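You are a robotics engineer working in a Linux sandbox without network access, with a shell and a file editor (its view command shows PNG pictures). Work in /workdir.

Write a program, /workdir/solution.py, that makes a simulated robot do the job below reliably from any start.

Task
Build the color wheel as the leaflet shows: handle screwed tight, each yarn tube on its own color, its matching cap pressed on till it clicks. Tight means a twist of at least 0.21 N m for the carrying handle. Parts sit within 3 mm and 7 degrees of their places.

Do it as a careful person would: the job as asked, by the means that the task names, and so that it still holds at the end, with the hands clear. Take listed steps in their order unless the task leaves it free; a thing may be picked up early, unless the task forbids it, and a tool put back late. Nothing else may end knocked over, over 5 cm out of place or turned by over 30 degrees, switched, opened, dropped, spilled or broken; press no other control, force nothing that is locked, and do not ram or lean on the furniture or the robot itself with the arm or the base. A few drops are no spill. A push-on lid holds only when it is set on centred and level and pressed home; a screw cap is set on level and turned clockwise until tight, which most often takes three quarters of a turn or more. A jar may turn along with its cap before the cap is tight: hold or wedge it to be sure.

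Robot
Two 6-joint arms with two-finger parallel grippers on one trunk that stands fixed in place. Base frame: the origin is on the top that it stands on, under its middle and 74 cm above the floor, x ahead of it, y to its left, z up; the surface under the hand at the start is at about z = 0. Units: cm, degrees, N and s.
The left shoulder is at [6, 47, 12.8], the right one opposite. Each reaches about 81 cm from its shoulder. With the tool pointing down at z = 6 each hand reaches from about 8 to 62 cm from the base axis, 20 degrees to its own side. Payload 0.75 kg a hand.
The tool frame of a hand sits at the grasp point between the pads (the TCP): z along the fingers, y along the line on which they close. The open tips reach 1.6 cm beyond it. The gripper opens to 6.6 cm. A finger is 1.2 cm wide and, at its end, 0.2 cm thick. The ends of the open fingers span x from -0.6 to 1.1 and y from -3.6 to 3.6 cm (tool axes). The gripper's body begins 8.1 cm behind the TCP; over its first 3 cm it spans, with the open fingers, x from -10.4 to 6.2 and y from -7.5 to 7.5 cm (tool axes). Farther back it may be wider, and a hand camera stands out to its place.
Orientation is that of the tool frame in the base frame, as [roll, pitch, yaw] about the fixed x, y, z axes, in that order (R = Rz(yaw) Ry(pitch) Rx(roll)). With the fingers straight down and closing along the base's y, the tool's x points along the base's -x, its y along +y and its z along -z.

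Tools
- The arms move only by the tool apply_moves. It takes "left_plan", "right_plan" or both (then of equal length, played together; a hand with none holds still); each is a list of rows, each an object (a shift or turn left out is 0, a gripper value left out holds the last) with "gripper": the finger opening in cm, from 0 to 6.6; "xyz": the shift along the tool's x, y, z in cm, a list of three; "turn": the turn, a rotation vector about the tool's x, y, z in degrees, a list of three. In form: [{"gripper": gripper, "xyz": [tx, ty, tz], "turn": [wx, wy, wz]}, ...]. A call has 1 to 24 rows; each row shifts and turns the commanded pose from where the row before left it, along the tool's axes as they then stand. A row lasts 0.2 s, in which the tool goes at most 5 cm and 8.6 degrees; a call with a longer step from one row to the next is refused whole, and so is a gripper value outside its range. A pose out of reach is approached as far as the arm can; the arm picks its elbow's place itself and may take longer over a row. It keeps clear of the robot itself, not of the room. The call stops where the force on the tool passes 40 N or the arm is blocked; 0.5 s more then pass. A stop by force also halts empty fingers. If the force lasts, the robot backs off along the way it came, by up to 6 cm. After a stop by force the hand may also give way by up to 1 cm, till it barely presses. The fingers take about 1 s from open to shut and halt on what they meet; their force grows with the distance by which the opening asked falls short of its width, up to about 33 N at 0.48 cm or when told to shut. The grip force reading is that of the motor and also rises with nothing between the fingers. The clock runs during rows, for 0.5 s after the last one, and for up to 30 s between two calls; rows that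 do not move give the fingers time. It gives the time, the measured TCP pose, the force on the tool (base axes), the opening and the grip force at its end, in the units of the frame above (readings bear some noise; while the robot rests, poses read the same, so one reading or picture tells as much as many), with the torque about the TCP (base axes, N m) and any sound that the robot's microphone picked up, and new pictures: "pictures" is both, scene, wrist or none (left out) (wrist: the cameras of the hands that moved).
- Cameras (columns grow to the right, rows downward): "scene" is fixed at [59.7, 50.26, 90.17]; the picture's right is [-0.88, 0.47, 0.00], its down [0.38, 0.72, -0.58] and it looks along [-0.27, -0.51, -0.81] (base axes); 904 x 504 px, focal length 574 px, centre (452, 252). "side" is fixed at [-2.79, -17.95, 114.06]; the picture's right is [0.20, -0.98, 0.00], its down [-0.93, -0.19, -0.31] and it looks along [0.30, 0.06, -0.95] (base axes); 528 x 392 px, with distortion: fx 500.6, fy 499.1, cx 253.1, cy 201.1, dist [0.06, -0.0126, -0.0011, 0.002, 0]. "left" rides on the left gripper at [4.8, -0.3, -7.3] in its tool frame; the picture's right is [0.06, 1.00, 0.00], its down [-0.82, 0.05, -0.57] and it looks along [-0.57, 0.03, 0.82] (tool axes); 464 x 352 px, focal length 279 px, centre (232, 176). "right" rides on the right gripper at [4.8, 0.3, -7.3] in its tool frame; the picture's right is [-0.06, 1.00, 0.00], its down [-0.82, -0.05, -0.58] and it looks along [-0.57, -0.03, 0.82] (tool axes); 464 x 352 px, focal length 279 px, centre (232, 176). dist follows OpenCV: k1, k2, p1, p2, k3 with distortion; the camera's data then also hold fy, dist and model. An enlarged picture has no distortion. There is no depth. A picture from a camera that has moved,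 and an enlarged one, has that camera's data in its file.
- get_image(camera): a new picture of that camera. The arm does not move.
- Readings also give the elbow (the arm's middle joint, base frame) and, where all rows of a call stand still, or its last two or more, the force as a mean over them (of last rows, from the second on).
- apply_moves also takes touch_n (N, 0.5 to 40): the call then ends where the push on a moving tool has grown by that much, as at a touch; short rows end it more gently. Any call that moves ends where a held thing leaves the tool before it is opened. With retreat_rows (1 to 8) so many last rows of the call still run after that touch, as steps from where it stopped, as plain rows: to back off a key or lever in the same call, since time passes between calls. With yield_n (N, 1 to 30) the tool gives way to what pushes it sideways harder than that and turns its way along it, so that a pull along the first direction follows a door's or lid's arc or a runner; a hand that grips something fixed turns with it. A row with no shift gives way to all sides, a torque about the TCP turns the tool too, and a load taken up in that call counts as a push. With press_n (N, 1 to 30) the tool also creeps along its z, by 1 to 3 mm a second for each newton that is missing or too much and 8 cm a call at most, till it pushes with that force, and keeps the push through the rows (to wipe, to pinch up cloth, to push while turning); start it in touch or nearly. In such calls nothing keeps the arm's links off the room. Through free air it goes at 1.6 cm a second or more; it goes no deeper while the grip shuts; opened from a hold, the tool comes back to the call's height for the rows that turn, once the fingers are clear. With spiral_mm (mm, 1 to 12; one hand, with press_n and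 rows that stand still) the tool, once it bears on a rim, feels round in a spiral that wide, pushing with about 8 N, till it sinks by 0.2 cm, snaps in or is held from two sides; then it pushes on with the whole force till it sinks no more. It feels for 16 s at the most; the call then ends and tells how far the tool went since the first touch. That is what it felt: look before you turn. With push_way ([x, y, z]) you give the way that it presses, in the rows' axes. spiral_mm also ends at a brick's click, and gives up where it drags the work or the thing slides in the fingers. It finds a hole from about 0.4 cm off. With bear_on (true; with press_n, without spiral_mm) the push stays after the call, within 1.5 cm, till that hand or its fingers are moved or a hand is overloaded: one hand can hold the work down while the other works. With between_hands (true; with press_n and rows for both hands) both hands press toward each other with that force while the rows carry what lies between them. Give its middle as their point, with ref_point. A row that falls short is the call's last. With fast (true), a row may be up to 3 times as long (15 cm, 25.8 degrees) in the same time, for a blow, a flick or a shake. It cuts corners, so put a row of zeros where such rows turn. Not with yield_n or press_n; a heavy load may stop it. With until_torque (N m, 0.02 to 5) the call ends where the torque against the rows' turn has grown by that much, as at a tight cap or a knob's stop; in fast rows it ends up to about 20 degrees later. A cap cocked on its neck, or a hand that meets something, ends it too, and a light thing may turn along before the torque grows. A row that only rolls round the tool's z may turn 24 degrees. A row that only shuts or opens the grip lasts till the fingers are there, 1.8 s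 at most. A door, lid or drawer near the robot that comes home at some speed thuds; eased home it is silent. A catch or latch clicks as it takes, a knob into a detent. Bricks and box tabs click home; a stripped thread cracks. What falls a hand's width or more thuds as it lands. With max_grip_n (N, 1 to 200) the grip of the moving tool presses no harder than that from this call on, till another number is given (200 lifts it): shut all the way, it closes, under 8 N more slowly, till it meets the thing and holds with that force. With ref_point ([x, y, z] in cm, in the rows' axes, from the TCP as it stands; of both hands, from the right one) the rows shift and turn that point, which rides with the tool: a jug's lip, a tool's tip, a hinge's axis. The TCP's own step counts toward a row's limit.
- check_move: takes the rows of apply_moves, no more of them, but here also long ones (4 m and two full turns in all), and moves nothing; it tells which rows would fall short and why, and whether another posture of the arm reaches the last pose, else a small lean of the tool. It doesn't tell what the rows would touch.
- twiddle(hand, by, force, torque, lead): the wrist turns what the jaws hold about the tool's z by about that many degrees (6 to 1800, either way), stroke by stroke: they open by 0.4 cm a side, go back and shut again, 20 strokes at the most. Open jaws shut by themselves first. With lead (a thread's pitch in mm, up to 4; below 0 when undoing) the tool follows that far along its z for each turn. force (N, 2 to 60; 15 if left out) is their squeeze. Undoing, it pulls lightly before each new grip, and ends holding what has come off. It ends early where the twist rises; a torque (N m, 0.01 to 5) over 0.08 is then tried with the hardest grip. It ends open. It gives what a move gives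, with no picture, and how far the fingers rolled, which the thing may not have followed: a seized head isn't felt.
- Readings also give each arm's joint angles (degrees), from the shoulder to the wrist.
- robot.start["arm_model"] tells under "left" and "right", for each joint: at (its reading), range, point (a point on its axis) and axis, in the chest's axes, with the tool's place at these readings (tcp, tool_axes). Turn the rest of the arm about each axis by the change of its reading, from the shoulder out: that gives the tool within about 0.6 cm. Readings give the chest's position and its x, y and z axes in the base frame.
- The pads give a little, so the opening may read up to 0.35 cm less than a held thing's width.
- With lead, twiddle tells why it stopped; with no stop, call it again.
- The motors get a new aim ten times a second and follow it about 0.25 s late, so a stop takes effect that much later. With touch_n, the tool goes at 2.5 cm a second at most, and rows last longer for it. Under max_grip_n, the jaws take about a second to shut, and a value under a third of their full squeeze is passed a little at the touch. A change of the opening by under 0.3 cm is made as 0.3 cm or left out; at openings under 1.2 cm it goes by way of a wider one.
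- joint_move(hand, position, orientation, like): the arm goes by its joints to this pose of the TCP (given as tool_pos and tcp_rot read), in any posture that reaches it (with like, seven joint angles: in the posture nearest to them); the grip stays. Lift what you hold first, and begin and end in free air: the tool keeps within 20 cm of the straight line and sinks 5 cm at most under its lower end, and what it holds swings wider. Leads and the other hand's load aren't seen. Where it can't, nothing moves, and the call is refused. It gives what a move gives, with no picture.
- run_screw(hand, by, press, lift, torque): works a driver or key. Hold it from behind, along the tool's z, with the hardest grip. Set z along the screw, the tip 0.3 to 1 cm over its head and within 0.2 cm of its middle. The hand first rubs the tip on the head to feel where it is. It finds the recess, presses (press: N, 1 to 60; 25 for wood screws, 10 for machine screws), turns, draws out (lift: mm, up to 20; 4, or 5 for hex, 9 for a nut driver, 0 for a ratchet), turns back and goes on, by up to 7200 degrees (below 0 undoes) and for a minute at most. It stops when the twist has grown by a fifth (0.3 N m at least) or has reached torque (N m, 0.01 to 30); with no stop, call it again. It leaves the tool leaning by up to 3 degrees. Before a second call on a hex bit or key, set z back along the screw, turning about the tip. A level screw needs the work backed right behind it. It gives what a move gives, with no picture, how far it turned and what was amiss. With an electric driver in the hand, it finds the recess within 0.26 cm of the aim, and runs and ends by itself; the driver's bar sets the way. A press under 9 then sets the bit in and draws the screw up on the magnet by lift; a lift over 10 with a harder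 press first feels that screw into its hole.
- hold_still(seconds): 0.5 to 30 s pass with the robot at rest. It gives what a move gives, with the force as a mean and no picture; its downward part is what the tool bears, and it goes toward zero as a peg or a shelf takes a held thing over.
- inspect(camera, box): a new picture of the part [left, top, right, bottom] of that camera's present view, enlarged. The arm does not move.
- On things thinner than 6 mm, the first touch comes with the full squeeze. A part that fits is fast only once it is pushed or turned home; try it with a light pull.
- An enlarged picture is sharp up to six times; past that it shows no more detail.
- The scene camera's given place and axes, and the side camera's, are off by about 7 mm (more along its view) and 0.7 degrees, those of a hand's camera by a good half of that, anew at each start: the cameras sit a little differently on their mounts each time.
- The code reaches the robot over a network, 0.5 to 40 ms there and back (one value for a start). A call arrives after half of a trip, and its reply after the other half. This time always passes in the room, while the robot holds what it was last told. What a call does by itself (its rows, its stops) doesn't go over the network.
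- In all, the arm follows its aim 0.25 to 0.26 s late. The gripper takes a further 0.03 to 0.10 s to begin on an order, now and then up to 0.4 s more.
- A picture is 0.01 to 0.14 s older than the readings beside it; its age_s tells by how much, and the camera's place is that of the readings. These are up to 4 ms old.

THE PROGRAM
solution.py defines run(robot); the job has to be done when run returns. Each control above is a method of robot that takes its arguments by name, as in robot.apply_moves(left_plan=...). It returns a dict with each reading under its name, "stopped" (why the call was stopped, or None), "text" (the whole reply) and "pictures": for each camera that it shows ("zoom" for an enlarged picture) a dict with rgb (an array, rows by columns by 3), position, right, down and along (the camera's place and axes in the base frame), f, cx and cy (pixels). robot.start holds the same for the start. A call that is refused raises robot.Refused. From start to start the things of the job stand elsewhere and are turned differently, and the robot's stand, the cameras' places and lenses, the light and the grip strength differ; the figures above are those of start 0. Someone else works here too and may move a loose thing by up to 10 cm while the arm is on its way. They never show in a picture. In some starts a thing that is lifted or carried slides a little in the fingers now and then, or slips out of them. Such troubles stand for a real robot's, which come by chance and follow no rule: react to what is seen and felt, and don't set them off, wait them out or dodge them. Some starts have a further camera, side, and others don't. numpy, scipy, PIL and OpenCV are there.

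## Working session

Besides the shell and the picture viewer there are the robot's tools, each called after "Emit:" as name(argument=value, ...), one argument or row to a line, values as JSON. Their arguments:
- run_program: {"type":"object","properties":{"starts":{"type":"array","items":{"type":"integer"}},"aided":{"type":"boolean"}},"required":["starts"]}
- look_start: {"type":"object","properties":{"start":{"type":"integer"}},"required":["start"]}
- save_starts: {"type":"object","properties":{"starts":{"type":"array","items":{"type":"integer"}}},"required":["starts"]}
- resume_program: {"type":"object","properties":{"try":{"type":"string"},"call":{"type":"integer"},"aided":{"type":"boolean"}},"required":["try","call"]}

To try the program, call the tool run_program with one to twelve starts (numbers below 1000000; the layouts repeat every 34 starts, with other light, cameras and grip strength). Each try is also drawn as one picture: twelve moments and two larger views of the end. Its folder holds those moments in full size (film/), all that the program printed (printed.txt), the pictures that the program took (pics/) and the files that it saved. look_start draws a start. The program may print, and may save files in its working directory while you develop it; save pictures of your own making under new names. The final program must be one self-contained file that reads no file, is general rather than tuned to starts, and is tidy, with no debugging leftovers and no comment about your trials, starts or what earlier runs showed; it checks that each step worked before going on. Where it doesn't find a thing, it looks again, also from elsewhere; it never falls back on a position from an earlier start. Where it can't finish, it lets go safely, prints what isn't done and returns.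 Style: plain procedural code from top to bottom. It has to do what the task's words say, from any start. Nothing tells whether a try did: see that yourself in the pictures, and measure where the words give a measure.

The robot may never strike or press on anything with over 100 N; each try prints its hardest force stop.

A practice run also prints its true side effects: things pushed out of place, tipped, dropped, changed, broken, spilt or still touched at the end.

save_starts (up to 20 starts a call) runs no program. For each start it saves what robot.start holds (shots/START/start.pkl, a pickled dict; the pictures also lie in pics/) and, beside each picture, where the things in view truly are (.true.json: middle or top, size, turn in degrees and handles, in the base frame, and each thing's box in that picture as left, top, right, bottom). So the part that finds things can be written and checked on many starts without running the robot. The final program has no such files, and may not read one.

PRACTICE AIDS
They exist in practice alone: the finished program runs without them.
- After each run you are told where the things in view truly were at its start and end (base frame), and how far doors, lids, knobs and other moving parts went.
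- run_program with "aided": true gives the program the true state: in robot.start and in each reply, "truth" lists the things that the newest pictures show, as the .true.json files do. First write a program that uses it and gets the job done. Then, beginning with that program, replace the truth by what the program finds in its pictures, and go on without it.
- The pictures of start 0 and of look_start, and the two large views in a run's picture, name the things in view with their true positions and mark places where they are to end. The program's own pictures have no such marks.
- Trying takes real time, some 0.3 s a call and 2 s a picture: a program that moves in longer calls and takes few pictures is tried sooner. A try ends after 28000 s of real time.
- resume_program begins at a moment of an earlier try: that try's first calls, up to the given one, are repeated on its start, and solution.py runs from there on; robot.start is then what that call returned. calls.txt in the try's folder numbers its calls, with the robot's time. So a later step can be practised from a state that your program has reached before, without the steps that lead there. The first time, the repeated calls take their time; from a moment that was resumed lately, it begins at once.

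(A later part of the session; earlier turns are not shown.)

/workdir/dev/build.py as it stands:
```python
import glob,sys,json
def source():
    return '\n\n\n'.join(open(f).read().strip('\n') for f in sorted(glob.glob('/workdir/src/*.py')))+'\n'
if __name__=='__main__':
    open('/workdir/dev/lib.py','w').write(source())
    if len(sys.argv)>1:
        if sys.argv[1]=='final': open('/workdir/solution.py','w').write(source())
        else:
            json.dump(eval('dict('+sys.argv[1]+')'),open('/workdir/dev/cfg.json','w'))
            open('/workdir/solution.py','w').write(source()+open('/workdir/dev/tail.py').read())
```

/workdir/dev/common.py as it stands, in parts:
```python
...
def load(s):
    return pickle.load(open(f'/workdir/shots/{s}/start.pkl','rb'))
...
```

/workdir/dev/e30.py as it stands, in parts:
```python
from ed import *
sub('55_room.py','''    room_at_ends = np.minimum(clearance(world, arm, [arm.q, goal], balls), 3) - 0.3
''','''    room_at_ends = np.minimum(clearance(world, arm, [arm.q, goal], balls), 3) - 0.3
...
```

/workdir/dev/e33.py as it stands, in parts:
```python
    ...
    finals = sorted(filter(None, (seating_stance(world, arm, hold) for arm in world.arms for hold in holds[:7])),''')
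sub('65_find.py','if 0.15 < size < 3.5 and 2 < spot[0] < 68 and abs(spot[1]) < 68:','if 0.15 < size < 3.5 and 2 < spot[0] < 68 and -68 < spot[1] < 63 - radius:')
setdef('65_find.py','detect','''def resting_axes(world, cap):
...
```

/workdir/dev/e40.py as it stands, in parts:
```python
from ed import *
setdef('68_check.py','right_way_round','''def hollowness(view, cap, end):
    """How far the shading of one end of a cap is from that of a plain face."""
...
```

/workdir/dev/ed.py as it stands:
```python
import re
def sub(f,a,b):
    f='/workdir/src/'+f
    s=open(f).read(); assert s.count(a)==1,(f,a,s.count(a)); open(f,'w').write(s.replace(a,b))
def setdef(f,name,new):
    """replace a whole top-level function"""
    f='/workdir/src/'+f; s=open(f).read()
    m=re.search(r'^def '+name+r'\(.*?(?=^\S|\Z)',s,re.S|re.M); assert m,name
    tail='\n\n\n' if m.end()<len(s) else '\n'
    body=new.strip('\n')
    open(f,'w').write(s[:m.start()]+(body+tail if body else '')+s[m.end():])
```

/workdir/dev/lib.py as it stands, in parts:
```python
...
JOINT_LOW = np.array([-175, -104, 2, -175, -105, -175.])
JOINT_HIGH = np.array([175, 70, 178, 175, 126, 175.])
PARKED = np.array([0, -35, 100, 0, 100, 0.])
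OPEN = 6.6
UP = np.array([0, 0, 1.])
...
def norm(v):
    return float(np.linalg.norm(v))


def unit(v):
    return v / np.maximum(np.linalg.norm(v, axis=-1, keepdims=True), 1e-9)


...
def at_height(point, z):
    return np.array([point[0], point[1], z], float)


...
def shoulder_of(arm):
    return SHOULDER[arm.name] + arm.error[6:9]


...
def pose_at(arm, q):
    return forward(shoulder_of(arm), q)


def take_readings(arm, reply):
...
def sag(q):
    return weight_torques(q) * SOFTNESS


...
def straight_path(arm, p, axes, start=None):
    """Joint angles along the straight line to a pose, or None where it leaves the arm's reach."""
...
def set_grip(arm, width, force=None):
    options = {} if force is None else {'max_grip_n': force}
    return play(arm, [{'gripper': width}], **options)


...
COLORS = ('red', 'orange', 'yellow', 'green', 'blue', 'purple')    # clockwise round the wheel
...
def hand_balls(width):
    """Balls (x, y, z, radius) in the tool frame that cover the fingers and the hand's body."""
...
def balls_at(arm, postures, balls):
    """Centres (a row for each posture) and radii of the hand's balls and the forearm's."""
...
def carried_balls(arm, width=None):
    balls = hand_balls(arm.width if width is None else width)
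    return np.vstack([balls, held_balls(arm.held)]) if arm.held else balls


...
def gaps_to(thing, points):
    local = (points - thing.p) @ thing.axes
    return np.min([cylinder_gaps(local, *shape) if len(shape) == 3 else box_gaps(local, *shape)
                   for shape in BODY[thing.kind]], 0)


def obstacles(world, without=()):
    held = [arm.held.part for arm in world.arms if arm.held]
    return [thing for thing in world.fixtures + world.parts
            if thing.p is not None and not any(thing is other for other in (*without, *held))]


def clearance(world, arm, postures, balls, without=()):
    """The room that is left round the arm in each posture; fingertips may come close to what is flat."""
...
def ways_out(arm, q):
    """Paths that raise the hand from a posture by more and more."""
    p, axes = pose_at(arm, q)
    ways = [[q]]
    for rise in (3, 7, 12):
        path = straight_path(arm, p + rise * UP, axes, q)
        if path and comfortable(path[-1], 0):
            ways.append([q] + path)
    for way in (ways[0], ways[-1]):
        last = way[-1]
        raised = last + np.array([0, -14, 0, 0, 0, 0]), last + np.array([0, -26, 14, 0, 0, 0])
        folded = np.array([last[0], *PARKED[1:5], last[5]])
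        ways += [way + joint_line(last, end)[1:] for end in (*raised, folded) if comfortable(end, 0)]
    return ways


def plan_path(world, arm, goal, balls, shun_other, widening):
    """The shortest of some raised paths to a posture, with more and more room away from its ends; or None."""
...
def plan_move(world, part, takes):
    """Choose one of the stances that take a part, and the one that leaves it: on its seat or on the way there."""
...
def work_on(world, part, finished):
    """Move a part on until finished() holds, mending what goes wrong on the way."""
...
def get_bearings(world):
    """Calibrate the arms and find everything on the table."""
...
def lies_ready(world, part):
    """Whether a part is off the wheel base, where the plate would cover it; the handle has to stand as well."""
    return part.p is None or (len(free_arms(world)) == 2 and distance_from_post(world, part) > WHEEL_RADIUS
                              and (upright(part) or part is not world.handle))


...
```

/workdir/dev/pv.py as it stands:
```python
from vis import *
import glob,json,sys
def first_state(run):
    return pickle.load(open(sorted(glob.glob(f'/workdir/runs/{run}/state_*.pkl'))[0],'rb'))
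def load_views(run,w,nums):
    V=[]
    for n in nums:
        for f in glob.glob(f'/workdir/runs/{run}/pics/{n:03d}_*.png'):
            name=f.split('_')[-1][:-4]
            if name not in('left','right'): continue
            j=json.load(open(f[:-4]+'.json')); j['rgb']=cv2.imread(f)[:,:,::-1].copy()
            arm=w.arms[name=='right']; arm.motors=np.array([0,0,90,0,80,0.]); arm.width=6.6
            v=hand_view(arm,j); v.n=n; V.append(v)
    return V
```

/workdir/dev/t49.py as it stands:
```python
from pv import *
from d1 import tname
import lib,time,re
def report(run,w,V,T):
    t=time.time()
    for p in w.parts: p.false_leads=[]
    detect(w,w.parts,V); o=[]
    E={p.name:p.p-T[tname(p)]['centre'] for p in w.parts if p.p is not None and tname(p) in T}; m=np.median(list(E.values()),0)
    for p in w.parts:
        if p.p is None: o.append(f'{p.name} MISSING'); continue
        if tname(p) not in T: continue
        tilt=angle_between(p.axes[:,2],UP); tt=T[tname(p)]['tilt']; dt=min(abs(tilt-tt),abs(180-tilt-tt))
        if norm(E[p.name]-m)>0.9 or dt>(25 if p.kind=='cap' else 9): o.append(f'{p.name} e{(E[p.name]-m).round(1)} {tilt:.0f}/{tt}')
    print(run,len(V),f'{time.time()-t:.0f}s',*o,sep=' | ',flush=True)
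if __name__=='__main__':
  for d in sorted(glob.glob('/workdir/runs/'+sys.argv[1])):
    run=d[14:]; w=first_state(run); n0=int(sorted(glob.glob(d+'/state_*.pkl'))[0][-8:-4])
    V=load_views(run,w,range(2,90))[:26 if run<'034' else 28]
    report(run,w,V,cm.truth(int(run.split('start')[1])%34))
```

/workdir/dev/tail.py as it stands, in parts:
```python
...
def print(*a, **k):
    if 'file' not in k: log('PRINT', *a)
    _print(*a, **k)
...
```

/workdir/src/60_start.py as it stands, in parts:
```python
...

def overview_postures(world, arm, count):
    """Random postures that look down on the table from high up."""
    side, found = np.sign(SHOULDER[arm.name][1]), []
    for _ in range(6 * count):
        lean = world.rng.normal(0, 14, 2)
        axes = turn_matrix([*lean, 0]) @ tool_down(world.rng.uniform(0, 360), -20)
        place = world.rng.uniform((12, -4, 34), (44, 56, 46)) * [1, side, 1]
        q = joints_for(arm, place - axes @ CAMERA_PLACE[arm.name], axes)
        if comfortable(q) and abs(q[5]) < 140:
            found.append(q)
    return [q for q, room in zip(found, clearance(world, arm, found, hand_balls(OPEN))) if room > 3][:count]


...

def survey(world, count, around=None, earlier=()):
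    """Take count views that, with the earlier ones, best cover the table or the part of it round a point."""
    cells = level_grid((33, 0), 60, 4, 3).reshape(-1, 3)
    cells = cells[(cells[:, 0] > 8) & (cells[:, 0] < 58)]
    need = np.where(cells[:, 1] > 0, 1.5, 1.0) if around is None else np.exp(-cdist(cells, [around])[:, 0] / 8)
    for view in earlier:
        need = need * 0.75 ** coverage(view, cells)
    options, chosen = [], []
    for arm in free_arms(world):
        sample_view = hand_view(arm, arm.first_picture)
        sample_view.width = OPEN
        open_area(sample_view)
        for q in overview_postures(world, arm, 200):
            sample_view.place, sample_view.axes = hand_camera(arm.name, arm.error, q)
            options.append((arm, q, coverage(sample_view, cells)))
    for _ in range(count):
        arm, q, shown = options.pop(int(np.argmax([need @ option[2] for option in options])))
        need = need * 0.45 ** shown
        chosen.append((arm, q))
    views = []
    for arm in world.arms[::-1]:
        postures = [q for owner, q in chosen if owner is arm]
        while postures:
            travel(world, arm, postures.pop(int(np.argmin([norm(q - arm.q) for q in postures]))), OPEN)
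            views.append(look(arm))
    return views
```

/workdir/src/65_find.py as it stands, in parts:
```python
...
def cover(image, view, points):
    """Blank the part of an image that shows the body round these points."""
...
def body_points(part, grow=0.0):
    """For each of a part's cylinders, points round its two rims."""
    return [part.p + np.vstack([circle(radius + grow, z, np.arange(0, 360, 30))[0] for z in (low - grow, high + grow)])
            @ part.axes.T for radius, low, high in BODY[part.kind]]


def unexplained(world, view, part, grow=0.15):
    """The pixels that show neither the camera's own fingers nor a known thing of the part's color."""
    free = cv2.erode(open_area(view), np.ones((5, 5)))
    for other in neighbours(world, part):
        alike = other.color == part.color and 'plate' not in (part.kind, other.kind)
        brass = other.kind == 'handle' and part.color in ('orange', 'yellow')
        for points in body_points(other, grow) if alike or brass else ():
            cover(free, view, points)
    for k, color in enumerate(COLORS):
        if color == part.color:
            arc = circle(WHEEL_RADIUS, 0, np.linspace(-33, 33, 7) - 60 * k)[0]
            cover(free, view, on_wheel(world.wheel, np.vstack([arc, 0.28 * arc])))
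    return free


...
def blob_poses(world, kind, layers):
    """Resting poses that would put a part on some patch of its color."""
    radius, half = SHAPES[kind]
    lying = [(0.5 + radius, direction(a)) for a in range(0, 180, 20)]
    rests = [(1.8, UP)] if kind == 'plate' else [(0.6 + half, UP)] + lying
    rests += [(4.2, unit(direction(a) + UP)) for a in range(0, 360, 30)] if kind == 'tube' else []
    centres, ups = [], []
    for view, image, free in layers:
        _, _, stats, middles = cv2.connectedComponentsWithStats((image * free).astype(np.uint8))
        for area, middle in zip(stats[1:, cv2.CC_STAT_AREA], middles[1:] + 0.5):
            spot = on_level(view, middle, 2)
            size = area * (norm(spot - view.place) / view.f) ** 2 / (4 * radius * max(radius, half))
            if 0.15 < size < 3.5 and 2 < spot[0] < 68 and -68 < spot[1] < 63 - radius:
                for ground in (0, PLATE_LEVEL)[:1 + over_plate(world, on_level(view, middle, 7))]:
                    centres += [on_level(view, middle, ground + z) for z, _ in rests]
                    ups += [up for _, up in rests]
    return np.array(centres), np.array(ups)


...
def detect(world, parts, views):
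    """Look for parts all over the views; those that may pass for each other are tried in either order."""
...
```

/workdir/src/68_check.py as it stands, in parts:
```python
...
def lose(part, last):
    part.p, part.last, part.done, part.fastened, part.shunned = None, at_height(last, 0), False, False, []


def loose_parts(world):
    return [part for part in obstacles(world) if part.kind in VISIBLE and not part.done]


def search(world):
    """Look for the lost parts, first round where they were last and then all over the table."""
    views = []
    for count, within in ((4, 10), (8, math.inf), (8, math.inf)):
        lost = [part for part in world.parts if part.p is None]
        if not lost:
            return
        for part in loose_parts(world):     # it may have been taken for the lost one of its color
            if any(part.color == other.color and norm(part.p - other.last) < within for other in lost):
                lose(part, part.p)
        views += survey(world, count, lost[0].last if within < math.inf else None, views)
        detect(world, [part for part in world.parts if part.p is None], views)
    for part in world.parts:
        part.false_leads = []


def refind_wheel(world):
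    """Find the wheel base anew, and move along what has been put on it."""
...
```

```bash
cd /workdir/dev; cat > e90.py <<'EOF'
from ed import *
setdef('68_check.py','search','''
def search(world):
    """Look for the lost parts round where they were last, then all over the table; false leads call for more views."""
    views = []
    for count, within, errors in ((4, 10, 1), (8, math.inf, 2), (8, math.inf, math.inf)):
        lost = [part for part in world.parts if part.p is None]
        if not lost:
            return
        for part in loose_parts(world):     # it may have been taken for the lost one of its color
            if any(part.color == other.color and norm(part.p - other.last) < within for other in lost):
                lose(part, part.p)
        views += survey(world, count, lost[0].last if within < math.inf else None, views, margin=13)
        detect(world, [part for part in world.parts if part.p is None and len(part.false_leads) <= errors], views)
    for part in world.parts:
        if part.p is None:
            part.false_leads = []
''')
sub('60_start.py','def overview_postures(world, arm, count):','def overview_postures(world, arm, count, margin):')
sub('60_start.py','world.rng.uniform((12, -4, 34), (44, 56, 46))','world.rng.uniform((12 - margin, -4, 34), (44 + margin / 2, 56, 46))')
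sub('60_start.py','def survey(world, count, around=None, earlier=()):\n    """Take count views that, with the earlier ones, best cover the table or the part of it round a point."""',
 'def survey(world, count, around=None, earlier=(), margin=0):\n    """Take count views that, with the earlier ones, best cover the work area and a margin, or the part round a point."""')
sub('60_start.py','(cells[:, 0] > 8) & (cells[:, 0] < 58)','(cells[:, 0] > 8 - margin) & (cells[:, 0] < 58 + margin)')
sub('60_start.py','overview_postures(world, arm, 200)','overview_postures(world, arm, 200, margin)')
sub('65_find.py','2 < spot[0] < 68','-7 < spot[0] < 70')
sub('65_find.py','''    for k, color in enumerate(COLORS):
        if color == part.color:
            arc =''','''    for thing in world.fixtures if part.kind in ('spacer', 'handle') else ():
        for points in body_points(thing) if thing.kind in ('pole', 'arm base') else ():
            cover(free, view, points)
    for k, color in enumerate(COLORS):
        if color == part.color:
            arc =''')
EOF
python e90.py; python build.py "dump=1"; python lint.py
```

```text
unused run
long [(1090, 121)]
blank []
```

Emit:
run_program(
  starts=[1048],
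  aided=true,
)

```text
start 1048: the program ran to its end; ended at 1217 s after 973 calls; force stops 0; side effects: none; picture: runs/053_start1048/film.png
truly, at the start (base frame, cm): color wheel base middle [31.4, -9.8, 4.3], turned -93.0 degrees; long spacer middle [31.9, -24.0, 1.5], turned -175.0 degrees; tube guide plate middle [37.5, -47.4, 2.6], turned 11.0 degrees; red yarn tube middle [50.1, 7.6, 4.3], turned -86.0 degrees; orange yarn tube middle [22.0, 26.0, 5.6], turned -28.0 degrees; yellow yarn tube middle [24.3, 15.3, 5.6], turned 100.0 degrees; green yarn tube middle [28.8, 16.9, 5.6], turned -12.0 degrees; blue yarn tube middle [38.5, 31.9, 5.6], turned 130.0 degrees; purple yarn tube middle [52.9, 19.7, 1.2], turned -90.0 degrees; carrying handle middle [22.1, -29.0, 2.2], turned -6.0 degrees; red tube cap middle [43.9, 32.9, 1.6], turned -13.0 degrees; orange tube cap middle [28.2, 22.5, 1.6], turned 90.0 degrees; yellow tube cap middle [29.3, 32.9, 1.6], turned 140.0 degrees; green tube cap middle [20.8, 7.2, 1.6], turned -48.0 degrees; blue tube cap middle [39.0, 6.7, 1.6], turned 155.0 degrees; purple tube cap middle [18.8, 19.3, 1.3], turned 132.0 degrees
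truly, at the end (base frame, cm): color wheel base middle [31.3, -9.7, 4.3], turned -92.0 degrees; long spacer middle [31.3, -9.8, 3.1], turned -66.0 degrees; tube guide plate middle [31.3, -9.7, 6.2], turned 28.0 degrees; red yarn tube middle [37.5, -10.0, 5.8], turned 133.0 degrees; orange yarn tube middle [34.2, -15.2, 5.8], turned -71.0 degrees; yellow yarn tube middle [28.0, -14.9, 5.8], turned -33.0 degrees; green yarn tube middle [25.1, -9.4, 5.8], turned 2.0 degrees; blue yarn tube middle [28.5, -4.3, 5.8], turned 130.0 degrees; purple yarn tube middle [34.6, -4.5, 5.8], turned 26.0 degrees; carrying handle middle [31.3, -9.7, 10.5], turned 88.0 degrees; red tube cap middle [37.5, -10.0, 10.0], turned -57.0 degrees; orange tube cap middle [34.2, -15.2, 10.0], turned 60.0 degrees; yellow tube cap middle [28.0, -14.9, 10.0], turned 46.0 degrees; green tube cap middle [25.1, -9.4, 10.0], turned -82.0 degrees; blue tube cap middle [28.5, -4.3, 10.0], turned -135.0 degrees; purple tube cap middle [34.6, -4.5, 10.0], turned -134.0 degrees
The color wheel is built.
```

```bash
cd /workdir/runs/053_start1048; cat printed.txt; grep -n -E "PRINT|STOP|heard" log.txt | head -20; ls -la --time-style=full-iso state_* | awk '{print $7,$9}' | sed -n '1p;5p;10p;$p'; sed -n 1,40p log.txt | cut -c1-170
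```

```text
The color wheel is built.
87:[255 380s] STOP stopped in row 8 (right hand): the torque grew by the amount asked; the commanded pose is now the measured one
238:[711 887s] heard: snap
263:[776 967s] heard: snap
288:[836 1042s] heard: snap
303:[875 1084s] heard: snap
318:[911 1130s] heard: snap
343:[957 1194s] heard: snap
354:[973 1217s] PRINT The color wheel is built.
22:43:45.918669353 state_0059.pkl
22:49:25.570683679 state_0185.pkl
23:02:34.415432606 state_0398.pkl
23:29:53.973868888 state_0926.pkl
[59 68s] detect 16.9s 
    spacer [ 31.98 -24.17   1.55] up[  4.14 -57.15  -0.23] h4.3 T[31.9, -24.0, 1.5] t90 
    plate [ 37.73 -47.68   2.94] up[ 1.79  0.29 57.27] h40.2 T[37.5, -47.4, 2.6] t0 
    handle [ 22.14 -29.23   2.13] up[-27.76 -49.77   5.94] h-27.5 T[22.1, -29.0, 2.2] t85 
    red tube [50.29  7.37  4.35] up[38.66 -0.36 42.29] h-15.8 T[50.1, 7.6, 4.3] t43 
    orange tube [22.55 25.7   5.66] up[ 0.   0.  57.3] h0.0 T[22.0, 26.0, 5.6] t0 
    yellow tube [24.68 15.02  5.62] up[ 0.   0.  57.3] h0.0 T[24.3, 15.3, 5.6] t0 
    purple tube [53.38 19.38  1.43] up[-57.25   1.95   1.52] h-90.0 T[52.9, 19.7, 1.2] t90 
    blue tube [39.14 31.76  5.71] up[ 0.   0.  57.3] h0.0 T[38.5, 31.9, 5.6] t0 
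    green tube [29.35 16.46  5.63] up[ 0.   0.  57.3] h0.0 T[28.8, 16.9, 5.6] t0 
    red cap [44.62 32.71  2.02] up[ 0.   0.  57.3] h0.0 T[43.9, 32.9, 1.6] t0 
    orange cap [28.86 22.22  1.51] up[ 0.   0.  57.3] h0.0 T[28.2, 22.5, 1.6] t0 
    yellow cap [30.01 32.8   1.87] up[ 0.   0.  57.3] h0.0 T[29.3, 32.9, 1.6] t0 
    purple cap [19.29 19.12  1.31] up[-21.48   0.16  53.12] h0.0 T[18.8, 19.3, 1.3] t20 
    blue cap [39.19  6.45  1.62] up[ 0.   0.  57.3] h0.0 T[39.0, 6.7, 1.6] t0 
    green cap [20.98  7.03  1.59] up[ 0.   0.  57.3] h0.0 T[20.8, 7.2, 1.6] t0
[59 68s] wheel [31.52 -9.97 -2.85]
[61 88s] refit handle [ 22.22 -29.2    2.25] up[-27.61 -50.05   4.04] h-31.7 T[22.1, -29.0, 2.2] t85 sh0.96 d[0.08 0.02 0.12]
[61 88s] evidence 1.8
[61 88s] PLAN 2.0s handle 
    take right c3.3 lean-60 p[ 22.22 -29.2    2.25] w4.4 q[ 21. -19. 158.  46.  39. -72.] 
    put right c1.6 lean-60 p[ 36.  -32.    4.1] w5.6 q[ 60.   9. 135. -72.  66. -40.]
[63 93s] refit handle [ 22.31 -28.95   2.1 ] up[-27.33 -50.08   5.33] h-31.0 T[22.1, -29.0, 2.2] t85 sh0.87 d[ 0.09  0.26 -0.15]
[65 95s] refit handle [ 22.33 -28.89   2.06] up[-27.61 -50.     4.65] h-30.8 T[22.1, -29.0, 2.2] t85 sh0.85 d[ 0.02  0.06 -0.04]
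[68 98s] grip right 0 -> 3.07
[71 103s] inhand handle [ 35.78 -31.87   7.29] up[ 0.11  3.38 57.2 ] h-61.0 T[35.6, -31.7, 7.5] t3 sh0.86 d[-0.11  0.14 -0.14] 3.2
[79 110s] lowered [ 0.04 -0.13  0.6 ] F [-3.  -0.9 11.1] handle [ 36.05 -32.15   3.91]
[80 112s] grip right 5.6 -> 5.57
[81 113s] PLAN 1.7s spacer 
    take right c6.0 lean60 p[ 31.98 -24.17   1.55] w4.2 q[ 29.   1. 141.  63.  24.  56.] 
    put right c1.2 lean60 p[ 16.  -18.    2.1] w5.4 q[103.  25. 121. -51.  79. 150.]
[83 120s] refit spacer [ 32.08 -24.17   1.41] up[  4.18 -57.15   0.18] h4.0 T[31.9, -24.0, 1.5] t90 sh0.81 d[ 0.1  -0.   -0.14]
[85 121s] refit spacer [ 32.08 -24.15   1.42] up[  4.34 -57.14  -0.13] h4.5 T[31.9, -24.0, 1.5] t90 sh0.90 d[0.   0.02 0.01]
[88 124s] grip right 0 -> 2.91
[91 129s] inhand spacer [ 16.16 -17.94   5.16] up[-0.53 -0.25 57.3 ] h135.1 T[16.0, -17.8, 5.2] t180 sh0.86 d[0.02 0.03 0.12] 0.3
[98 135s] lowered [ 0.07 -0.14  0.73] F [-0.7 -1.4 12.5] spacer [ 16.08 -18.15   2.05]
[99 137s] grip right 5.4 -> 5.44
[100 138s] PLAN 0.2s spacer 
    take right c0.0 lean-0 p[ 16.08 -18.15   2.05] w5.4 q[ 72.   2. 126.  -1.  52.  71.] 
    seat right c0.0 lean-0 p[31.52 -9.97  3.1 ] w5.4 q[56. 25. 90.  0. 65. 26.]
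```

```bash
cd /workdir/dev; sed -n '120,200p' tail.py; cat h_one.py; sed -n 64,76p ../runs/052_start1048/calls.txt | cut -c1-200; sed -n 64,72p ../runs/053_start1048/calls.txt | cut -c1-200
```

```text
for _n in ('advance', 'recover', 'get_bearings', 'check_all'): _tb(_n)
if CFG.get('hook'): exec(open(CFG['hook']).read())
_run = run
def run(robot):
    try:
        _run(Spy(robot))
    except Enough:
        pass
    except Exception:
        log(traceback.format_exc()); _print(traceback.format_exc()[-150:])
    log('END cpu', time.process_time())
def build(world):
    get_bearings(world)
    for name in CFG['parts']:
        part=[p for p in world.parts if p.name==name][0]
        work_on(world,part,lambda: part.done)
    raise Enough
64 97.2 s apply_moves
65 97.3 s get_image
66 98.0 s apply_moves
67 98.9 s apply_moves
68 100.8 s apply_moves
69 103.6 s apply_moves
70 104.6 s apply_moves
71 105.9 s apply_moves
72 107.4 s apply_moves
73 110.4 s apply_moves
74 110.4 s get_image
75 112.0 s apply_moves
76 112.0 s get_image
64 94.7 s apply_moves
65 94.7 s get_image
66 95.5 s apply_moves
67 96.2 s apply_moves
68 98.0 s apply_moves
69 99.3 s apply_moves
70 103.3 s apply_moves
71 103.3 s get_image
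72 104.5 s apply_moves
```

```bash
cd /workdir/dev; cat > h_lost.py <<'EOF'
def build(world):
    get_bearings(world)
    start = world.robot.r.start
    for arm in world.arms:
        take_readings(arm, start); arm.aim = arm.motors - sag(arm.motors)
    lose(world.handle, world.handle.p)
    set_grip(world.arms[1], OPEN)
    search(world)
    part = world.handle
    work_on(world, part, lambda: part.p is not None and lies_ready(world, part))
    raise Enough
EOF
python - <<'EOF'
from ed import *
sub('60_start.py','"""Take count views that, with the earlier ones, best cover the work area and a margin, or the part round a point."""','"""Take count views that, with the earlier ones, best cover the work area and a margin, or what is near a point."""')
EOF
python build.py "dump=1,hook='/workdir/dev/h_lost.py',state='/workdir/runs/053_start1048/state_0059.pkl'"; python lint.py
```

```text
unused run
long []
blank []
```

Emit:
resume_program(
  try="052_start1048",
  call=72,
  aided=true,
)

```text
start 1048: the program ran to its end; ended at 245 s after 96 calls; force stops 0; side effects: none; picture: runs/054_start1048/film.png
truly, at the start (base frame, cm): color wheel base middle [31.4, -9.8, 4.3], turned -93.0 degrees; long spacer middle [31.9, -24.0, 1.5], turned -175.0 degrees; tube guide plate middle [37.5, -47.4, 2.6], turned 11.0 degrees; red yarn tube middle [50.1, 7.6, 4.3], turned -86.0 degrees; orange yarn tube middle [22.0, 26.0, 5.6], turned -28.0 degrees; yellow yarn tube middle [24.3, 15.3, 5.6], turned 100.0 degrees; green yarn tube middle [28.8, 16.9, 5.6], turned -12.0 degrees; blue yarn tube middle [38.5, 31.9, 5.6], turned 130.0 degrees; purple yarn tube middle [52.9, 19.7, 1.2], turned -90.0 degrees; carrying handle middle [22.1, -29.0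, 2.2], turned -6.0 degrees; red tube cap middle [43.9, 32.9, 1.6], turned -13.0 degrees; orange tube cap middle [28.2, 22.5, 1.6], turned 90.0 degrees; yellow tube cap middle [29.3, 32.9, 1.6], turned 140.0 degrees; green tube cap middle [20.8, 7.2, 1.6], turned -48.0 degrees; blue tube cap middle [39.0, 6.7, 1.6], turned 155.0 degrees; purple tube cap middle [18.8, 19.3, 1.3], turned 132.0 degrees
truly, at the end (base frame, cm): color wheel base middle [31.4, -9.8, 4.3], turned -93.0 degrees; long spacer middle [31.9, -24.0, 1.5], turned -175.0 degrees; tube guide plate middle [37.5, -47.4, 2.6], turned 11.0 degrees; red yarn tube middle [50.1, 7.6, 4.3], turned -86.0 degrees; orange yarn tube middle [22.0, 26.0, 5.6], turned -28.0 degrees; yellow yarn tube middle [24.3, 15.3, 5.6], turned 100.0 degrees; green yarn tube middle [28.8, 16.9, 5.6], turned -12.0 degrees; blue yarn tube middle [38.5, 31.9, 5.6], turned 130.0 degrees; purple yarn tube middle [52.9, 19.7, 1.2], turned -90.0 degrees; carrying handle middle [-0.6, -8.5, 1.5], turned 112.0 degrees; red tube cap middle [43.9, 32.9, 1.6], turned -13.0 degrees; orange tube cap middle [28.2, 22.5, 1.6], turned 90.0 degrees; yellow tube cap middle [29.3, 32.9, 1.6], turned 140.0 degrees; green tube cap middle [20.8, 7.2, 1.6], turned -48.0 degrees; blue tube cap middle [39.0, 6.7, 1.6], turned 155.0 degrees; purple tube cap middle [18.8, 19.3, 1.3], turned 132.0 degrees
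handle: the handle is not where it was
handle: no clear way for the right arm
handle: no clear way for the right arm
handle: no clear way for the right arm
handle: no clear way for the right arm
handle: no clear way for the right arm
handle: no clear way for the right arm
handle: no clear way for the right arm
handle: no clear way for the right arm
handle: no clear way for the right arm
handle: no clear way for the right arm
handle: no clear way for the right arm
handle: no clear way for the right arm
handle: no clear way for the right arm
handle: no clear way for the right arm
handle: no clear way for the right arm
handle: no clear way for the right arm
handle: no clear way for the right arm
Stopped: gave up on the handle.
Not done: spacer, plate, handle, red tube, orange tube, yellow tube, purple tube, blue tube, green tube, red cap, orange cap, yellow cap, purple cap, blue cap, green cap.
```

```bash
cd /workdir/runs/054_start1048; cut -c1-200 log.txt | head -40; ls
```

```text
[59 0s] wheel [31.52 -9.97 -2.85]
[60 109s] grip right 6.6 -> 6.56
[68 120s] detect 0.1s 
    handle lost
[84 138s] detect 1.6s 
    spacer [ 32.07 -24.27   1.77] up[  3.75 -57.09   3.17] h3.2 T[31.9, -24.0, 1.5] t90 
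    plate [ 37.61 -47.66   2.93] up[ 0.03 -1.94 57.27] h40.5 T[37.5, -47.4, 2.6] t0 
    handle [20.32 60.98  1.36] up[-11.76 -53.7   16.15] h-2.2 T[-0.9, -8.4, 1.5] t87
[86 143s] PRINT handle: the handle is not where it was
[94 153s] detect 0.1s 
    handle lost
[110 174s] detect 1.6s 
    spacer [ 32.04 -24.24   1.68] up[  4.62 -57.11  -0.3 ] h4.5 T[31.9, -24.0, 1.5] t90 
    plate [ 37.7  -47.73   2.91] up[ 2.14 -0.17 57.26] h40.1 T[37.5, -47.4, 2.6] t0 
    handle [-0.79 -8.47  1.37] up[-56.79  -7.56  -1.12] h126.4 T[-0.9, -8.4, 1.5] t87
[112 179s] refit handle [-0.84 -8.55  1.35] up[-56.78  -7.65   0.93] h93.7 T[-0.9, -8.4, 1.5] t87 sh0.84 d[-0.05 -0.08 -0.02]
[112 179s] evidence 0.77
[114 181s] refit handle [-0.82 -8.65  1.61] up[-56.71  -8.14   0.77] h96.9 T[-0.9, -8.4, 1.5] t87 sh0.73 d[ 0.01 -0.1   0.26]
[114 181s] evidence 0.96
[116 183s] refit handle [-0.84 -8.76  1.6 ] up[-56.55  -8.85   2.57] h66.9 T[-0.9, -8.4, 1.5] t87 sh0.95 d[-0.02 -0.11 -0.01]
[116 183s] evidence 0.9
[116 183s] PLAN 0.1s handle 
    take right c5.0 lean-30 p[-0.84 -8.76  1.6 ] w4.4 q[127.  36.  97. -48.  85. 140.] 
    put right c0.0 lean-30 p[ 14.  -16.    3.3] w5.6 q[76. 22. 98.  0. 91.  0.]
[118 187s] refit handle [-0.42 -8.55  1.38] up[-56.58  -8.67   2.68] h73.4 T[-0.9, -8.4, 1.5] t87 sh0.72 d[ 0.42  0.21 -0.22]
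[120 189s] refit handle [-0.4  -8.55  1.4 ] up[-56.65  -8.3    2.24] h77.2 T[-0.9, -8.4, 1.5] t87 sh0.73 d[0.02 0.   0.02]
[123 192s] grip right 0 -> 3.04
[124 193s] PRINT handle: no clear way for the right arm
[125 195s] PLAN 0.1s handle 
    take held 
    put right c0.1 lean-30 p[18.   0.   3.3] w5.6 q[64. 34. 77. 30. 78. 70.]
[125 195s] PRINT handle: no clear way for the right arm
[126 197s] PLAN 0.1s handle 
    take held 
    put right c0.0 lean-30 p[ 42.  -24.    3.3] w5.6 q[ 43.  33.  79. -21.  90. -43.]
[126 197s] PRINT handle: no clear way for the right arm
[127 199s] PLAN 0.1s handle 
    take held 
    put right c0.2 lean-30 p[ 14.  -16.    3.3] w5.6 q[ 69.  19. 101.  11.  87.  20.]
[127 199s] PRINT handle: no clear way for the right arm
0086_refit.pkl
0112_refit.pkl
0114_refit.pkl
0116_refit.pkl
0118_refit.pkl
0120_refit.pkl
calls.txt
film
film.png
log.txt
pics
printed.txt
solution.py
state_0084.pkl
state_0110.pkl
state_0125.pkl
state_0126.pkl
state_0127.pkl
state_0128.pkl
state_0129.pkl
state_0130.pkl
state_0131.pkl
state_0132.pkl
state_0133.pkl
state_0134.pkl
state_0135.pkl
state_0136.pkl
state_0137.pkl
state_0138.pkl
state_0139.pkl
state_0140.pkl
```

View /workdir/runs/054_start1048/film.png

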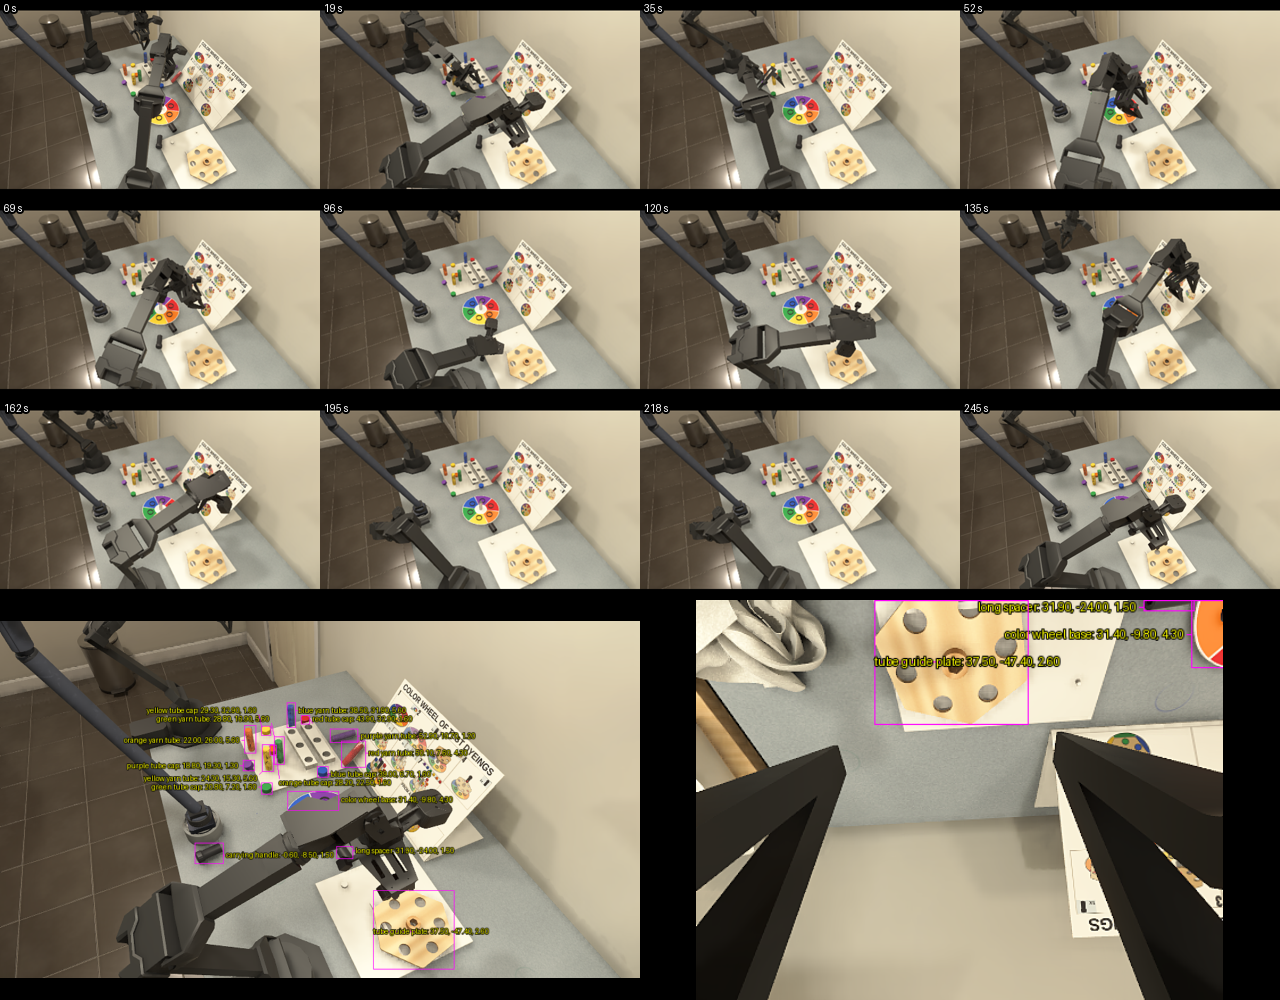

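```bash
cd /workdir/dev; cat > t70.py <<'EOF'
from pv import *
import lib
w=pickle.load(open('/workdir/runs/054_start1048/state_0125.pkl','rb'))
arm=w.arms[1]; print(arm.q.round(),arm.p.round(1), w.handle.p.round(1), JOINT_LOW, JOINT_HIGH, PARKED)
balls=carried_balls(arm)
def which(q):
    c,r=balls_at(arm,[q],balls); o=[]
    for t in obstacles(w):
        g=gaps_to(t,c[0])-r; o.append((round(float(g.min()),1),t.kind,int(g.argmin())))
    return sorted(o)[:2]
print(len(hand_balls(4)),len(balls))
for way in ways_out(arm,arm.q):
    print(len(way), way[-1].round(), pose_at(arm,way[-1])[0].round(), clearance(w,arm,way,balls).round(1)[::2], which(way[-1]))
EOF
python t70.py
```

```text
[126.  33.  97. -49.  89. 136.] [-3.4 -9.2  5.4] [-0.2 -8.8  4.9] [-175. -104.    2. -175. -105. -175.] [175.  70. 178. 175. 126. 175.] [  0. -35. 100.   0. 100.   0.]
122 170
1 [126.  33.  97. -49.  89. 136.] [-3. -9.  5.] [-0.] [(-0.0, 'pole', 106), (17.9, 'arm base', 176)]
3 [126.  29.  96. -49.  92. 133.] [-3. -9.  8.] [-0.  -0.2] [(-0.2, 'pole', 96), (18.1, 'arm base', 176)]
6 [126.  25.  94. -49.  96. 129.] [-3. -9. 12.] [-0.  -0.1 -0.8] [(-1.1, 'pole', 96), (18.4, 'arm base', 176)]
9 [126.  21.  90. -50. 101. 123.] [-3. -9. 17.] [-0.  -0.2 -0.9 -1.6 -2.2] [(-2.2, 'pole', 96), (18.7, 'arm base', 176)]
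6 [126.  19.  97. -49.  89. 136.] [-4. -9. 14.] [-0.  -0.5 -1.5] [(-1.8, 'pole', 96), (18.9, 'arm base', 176)]
10 [126.   7. 111. -49.  89. 136.] [  0. -14.  16.] [-0.  -0.2 -0.4  0.2  1.4] [(2.2, 'pole', 103), (17.3, 'arm base', 97)]
24 [126. -35. 100.   0. 100. 136.] [ -6. -31.  34.] [-0.  -0.1 -0.3  0.1  1.3  2.8  4.6  6.8  9.3 12.2 15.3 15.7] [(15.4, 'arm base', 125), (20.3, 'pole', 103)]
14 [126.   7.  90. -50. 101. 123.] [ -2. -11.  26.] [-0.  -0.2 -0.9 -1.6 -2.2 -2.4 -1.4] [(-0.8, 'pole', 103), (20.2, 'arm base', 176)]
18 [126.  -5. 104. -50. 101. 123.] [  2. -16.  27.] [-0.  -0.2 -0.9 -1.6 -2.2 -1.8 -0.3  1.6  3.7] [(4.9, 'pole', 103), (19.8, 'arm base', 97)]
28 [126. -35. 100.   0. 100. 123.] [ -6. -31.  34.] [-0.  -0.2 -0.9 -1.6 -2.2 -1.6 -0.   2.1  4.3  6.7  9.4 12.3 15.3 16.1] [(15.8, 'arm base', 125), (20.2, 'pole', 103)]
```

```bash
cd /workdir/dev; python - <<'EOF'
from ed import *
sub('55_room.py','''    """Paths that raise the hand from a posture by more and more."""
    p, axes = pose_at(arm, q)
    ways = [[q]]
    for rise in (3, 7, 12):
        path = straight_path(arm, p + rise * UP, axes, q)
''','''    """Paths from a posture that draw the hand toward its shoulder, or raise it by more and more."""
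    p, axes = pose_at(arm, q)
    ways = [[q]]
    for shift in (5 * UP + 9 * unit(at_height(shoulder_of(arm) - p, 0)), 3 * UP, 7 * UP, 12 * UP):
        path = straight_path(arm, p + shift, axes, q)
''')
EOF
python build.py "dump=1,hook='/workdir/dev/h_lost.py',state='/workdir/runs/053_start1048/state_0059.pkl'"; python lint.py
cat > t71.py <<'EOF'
from pv import *
import lib
for n in (125,126,127):
  w=pickle.load(open(f'/workdir/runs/054_start1048/state_0{n}.pkl','rb'))
  arm=w.arms[1]
  t,l,f=plan_move(w,w.handle,[Record(arm=arm,hold=arm.held,cost=0)])
  for wid in (0.2,0.07,0.02):
    path=plan_path(w,arm,l.above,carried_balls(arm),False,wid)
    print(n,wid,None if path is None else (len(path),clearance(w,arm,path,carried_balls(arm)).round(1)[::3]))
EOF
python t71.py
```

```text
unused run
long []
blank []
125 0.2 (53, array([ 0.9,  2.7,  5.6,  3.9,  4.6,  7.6, 12.3, 16.8, 17.3, 17.5, 18.7, 20.9, 20.5, 17. , 14. , 12.1,  8.9,  4.5]))
125 0.07 (41, array([ 0.9,  2.7,  5.6,  3.2,  1.9,  0.6,  1.4,  3.7,  6.3,  9.8, 12.1, 12.9,  8.7,  4.5]))
125 0.02 (39, array([0.9, 2.7, 5.6, 3.4, 2.5, 0.5, 1.5, 2.5, 3.1, 4.6, 6.9, 5.9, 3.8]))
126 0.2 (91, array([ 0.9,  2.7,  5.6,  4.3,  3.6,  3.6,  4.1,  4.9,  5.5,  7. ,  9. , 11.4, 13.4, 15.5, 17.1, 17.8, 17.9, 18. , 18.1, 18.2, 18.3, 18.5, 18.7, 19.4, 20.9, 20.9, 18. , 13.3, 10.2,  7.6,  2.9]))
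126 0.07 (75, array([0.9, 2.7, 5.6, 4. , 2.9, 2.2, 2. , 1.8, 1. , 1.1, 2.1, 3.8, 6. , 5.7, 5.6, 5.5, 5.2, 4.5, 4. , 3.8, 3.9, 4.2, 4.8, 4.3, 3.8]))
126 0.02 (75, array([0.9, 2.7, 5.6, 4. , 2.9, 2.2, 2. , 1.8, 1. , 1.1, 2.1, 3.8, 6. , 5.7, 5.6, 5.5, 5.2, 4.5, 4. , 3.8, 3.9, 4.2, 4.8, 4.3, 3.8]))
127 0.2 (55, array([0.9, 2.7, 5.6, 4.6, 4.3, 4.6, 4.3, 3.7, 4.1, 5.3, 5.4, 5.4, 5.5, 5.9, 6.4, 7.2, 7.1, 5. , 2.8]))
127 0.07 (52, array([ 0.9,  2.7,  5.6,  4.3,  3.4,  3. ,  2.8,  1.8,  2. ,  3.3,  4.8,  5.8,  7. ,  7.8,  8.9, 10.1,  7.4,  2.8]))
127 0.02 (47, array([0.9, 2.7, 5.6, 4.3, 3.3, 2.8, 2.2, 0.6, 0.1, 0.9, 2. , 1.7, 1.6, 1.7, 2. , 2.6]))
```

Emit:
resume_program(
  try="052_start1048",
  call=72,
  aided=true,
)

```text
start 1048: the program ran to its end; ended at 190 s after 59 calls; force stops 0; side effects: none; picture: runs/055_start1048/film.png
truly, at the start (base frame, cm): color wheel base middle [31.4, -9.8, 4.3], turned -93.0 degrees; long spacer middle [31.9, -24.0, 1.5], turned -175.0 degrees; tube guide plate middle [37.5, -47.4, 2.6], turned 11.0 degrees; red yarn tube middle [50.1, 7.6, 4.3], turned -86.0 degrees; orange yarn tube middle [22.0, 26.0, 5.6], turned -28.0 degrees; yellow yarn tube middle [24.3, 15.3, 5.6], turned 100.0 degrees; green yarn tube middle [28.8, 16.9, 5.6], turned -12.0 degrees; blue yarn tube middle [38.5, 31.9, 5.6], turned 130.0 degrees; purple yarn tube middle [52.9, 19.7, 1.2], turned -90.0 degrees; carrying handle middle [22.1, -29.0, 2.2], turned -6.0 degrees; red tube cap middle [43.9, 32.9, 1.6], turned -13.0 degrees; orange tube cap middle [28.2, 22.5, 1.6], turned 90.0 degrees; yellow tube cap middle [29.3, 32.9, 1.6], turned 140.0 degrees; green tube cap middle [20.8, 7.2, 1.6], turned -48.0 degrees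; blue tube cap middle [39.0, 6.7, 1.6], turned 155.0 degrees; purple tube cap middle [18.8, 19.3, 1.3], turned 132.0 degrees
truly, at the end (base frame, cm): color wheel base middle [31.4, -9.8, 4.3], turned -93.0 degrees; long spacer middle [31.9, -24.0, 1.5], turned -175.0 degrees; tube guide plate middle [37.5, -47.4, 2.6], turned 11.0 degrees; red yarn tube middle [50.1, 7.6, 4.3], turned -86.0 degrees; orange yarn tube middle [22.0, 26.0, 5.6], turned -28.0 degrees; yellow yarn tube middle [24.3, 15.3, 5.6], turned 100.0 degrees; green yarn tube middle [28.8, 16.9, 5.6], turned -12.0 degrees; blue yarn tube middle [38.5, 31.9, 5.6], turned 130.0 degrees; purple yarn tube middle [52.9, 19.7, 1.2], turned -90.0 degrees; carrying handle middle [14.1, -15.4, 3.3], turned -95.0 degrees; red tube cap middle [43.9, 32.9, 1.6], turned -13.0 degrees; orange tube cap middle [28.2, 22.5, 1.6], turned 90.0 degrees; yellow tube cap middle [29.3, 32.9, 1.6], turned 140.0 degrees; green tube cap middle [20.8, 7.2, 1.6], turned -48.0 degrees; blue tube cap middle [39.0, 6.7, 1.6], turned 155.0 degrees; purple tube cap middle [18.8, 19.3, 1.3], turned 132.0 degrees
handle: the handle is not where it was
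```

```bash
cd /workdir/dev; (timeout 560 python t49.py '050*' > /tmp/a.txt 2>&1 &) ; timeout 560 python t49.py '04[5-9]*' > /tmp/b.txt 2>&1; cat /tmp/a.txt /tmp/b.txt | cut -c1-200
```

```text
Traceback (most recent call last):
  File "/workdir/dev/t49.py", line 17, in <module>
    run=d[14:]; w=first_state(run); n0=int(sorted(glob.glob(d+'/state_*.pkl'))[0][-8:-4])
                  ~~~~~~~~~~~^^^^^
  File "/workdir/dev/pv.py", line 4, in first_state
    return pickle.load(open(sorted(glob.glob(f'/workdir/runs/{run}/state_*.pkl'))[0],'rb'))
                            ~~~~~~~~~~~~~~~~~~~~~~~~~~~~~~~~~~~~~~~~~~~~~~~~~~~~~^^^
IndexError: list index out of range
```

```bash
cd /workdir/dev; sed -i "s|    run=d\[14:\]; w=first_state|    if not glob.glob(d+'/state_*.pkl'): continue\n    run=d[14:]; w=first_state|" t49.py; ls -d ../runs/04* | sed 's|../runs/||' | tr '\n' ' '; timeout 400 python t49.py '04[0-4]*' > /tmp/b.txt 2>&1; echo; cat /tmp/a.txt /tmp/b.txt | cut -c1-200
```

```text
040_start222 041_start223 042_start229 042_start230 042_start231 042_start233 042_start234 042_start235 042_start236 042_start237 043_start237 044_start237 045_start234 046_start237 047_start340 047_start341 047_start342 047_start343 047_start344 047_start348 047_start349 047_start356 047_start370 047_start373 048_start373 049_start374 049_start375 049_start376 049_start377 049_start378 049_start382 049_start383 049_start390 049_start404 049_start407 
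050_start413 | 28 | 16s
050_start414 | 28 | 14s
050_start415 | 28 | 14s
050_start418 | 28 | 14s
050_start419 | 28 | 17s
050_start420 | 28 | 16s
050_start421 | 28 | 15s
050_start422 | 28 | 12s
numpy/_core/fromnumeric.py:3860: RuntimeWarning: Mean of empty slice.
  return _methods._mean(a, axis=axis, dtype=dtype,
numpy/_core/_methods.py:144: RuntimeWarning: invalid value encountered in scalar divide
  ret = ret.dtype.type(ret / rcount)
040_start222 | 0 | 0s | spacer MISSING | plate MISSING | handle MISSING | red tube MISSING | orange tube MISSING | yellow tube MISSING | purple tube MISSING | blue tube MISSING | green tube MISSING | 
041_start223 | 0 | 0s | spacer MISSING | plate MISSING | handle MISSING | red tube MISSING | orange tube MISSING | yellow tube MISSING | purple tube MISSING | blue tube MISSING | green tube MISSING | 
042_start229 | 28 | 16s
042_start230 | 28 | 16s
042_start231 | 28 | 14s | yellow cap e[-0.   0.   0.4] 58/0
042_start233 | 28 | 15s
042_start234 | 28 | 17s
042_start235 | 28 | 14s
042_start236 | 28 | 14s
042_start237 | 28 | 13s
```

```bash
cd /workdir/dev; python build.py final; python lint.py; cp ../solution.py final_v2.py; diff final_v1.py final_v2.py | head -70
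```

```text
unused run
long []
blank []
894c894
<     """Paths that raise the hand from a posture by more and more."""
---
>     """Paths from a posture that draw the hand toward its shoulder, or raise it by more and more."""
897,898c897,898
<     for rise in (3, 7, 12):
<         path = straight_path(arm, p + rise * UP, axes, q)
---
>     for shift in (5 * UP + 9 * unit(at_height(shoulder_of(arm) - p, 0)), 3 * UP, 7 * UP, 12 * UP):
>         path = straight_path(arm, p + shift, axes, q)
1069c1069
< def overview_postures(world, arm, count):
---
> def overview_postures(world, arm, count, margin):
1075c1075
<         place = world.rng.uniform((12, -4, 34), (44, 56, 46)) * [1, side, 1]
---
>         place = world.rng.uniform((12 - margin, -4, 34), (44 + margin / 2, 56, 46)) * [1, side, 1]
1089,1090c1089,1090
< def survey(world, count, around=None, earlier=()):
<     """Take count views that, with the earlier ones, best cover the table or the part of it round a point."""
---
> def survey(world, count, around=None, earlier=(), margin=0):
>     """Take count views that, with the earlier ones, best cover the work area and a margin, or what is near a point."""
1092c1092
<     cells = cells[(cells[:, 0] > 8) & (cells[:, 0] < 58)]
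---
>     cells = cells[(cells[:, 0] > 8 - margin) & (cells[:, 0] < 58 + margin)]
1101c1101
<         for q in overview_postures(world, arm, 200):
---
>         for q in overview_postures(world, arm, 200, margin):
1192a1193,1195
>     for thing in world.fixtures if part.kind in ('spacer', 'handle') else ():
>         for points in body_points(thing) if thing.kind in ('pole', 'arm base') else ():
>             cover(free, view, points)
1284c1287
<             if 0.15 < size < 3.5 and 2 < spot[0] < 68 and -68 < spot[1] < 63 - radius:
---
>             if 0.15 < size < 3.5 and -7 < spot[0] < 70 and -68 < spot[1] < 63 - radius:
1415c1418
<     """Look for the lost parts, first round where they were last and then all over the table."""
---
>     """Look for the lost parts round where they were last, then all over the table; false leads call for more views."""
1417c1420
<     for count, within in ((4, 10), (8, math.inf), (8, math.inf)):
---
>     for count, within, errors in ((4, 10, 1), (8, math.inf, 2), (8, math.inf, math.inf)):
1424,1425c1427,1428
<         views += survey(world, count, lost[0].last if within < math.inf else None, views)
<         detect(world, [part for part in world.parts if part.p is None], views)
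---
>         views += survey(world, count, lost[0].last if within < math.inf else None, views, margin=13)
>         detect(world, [part for part in world.parts if part.p is None and len(part.false_leads) <= errors], views)
1427c1430,1431
<         part.false_leads = []
---
>         if part.p is None:
>             part.false_leads = []
```

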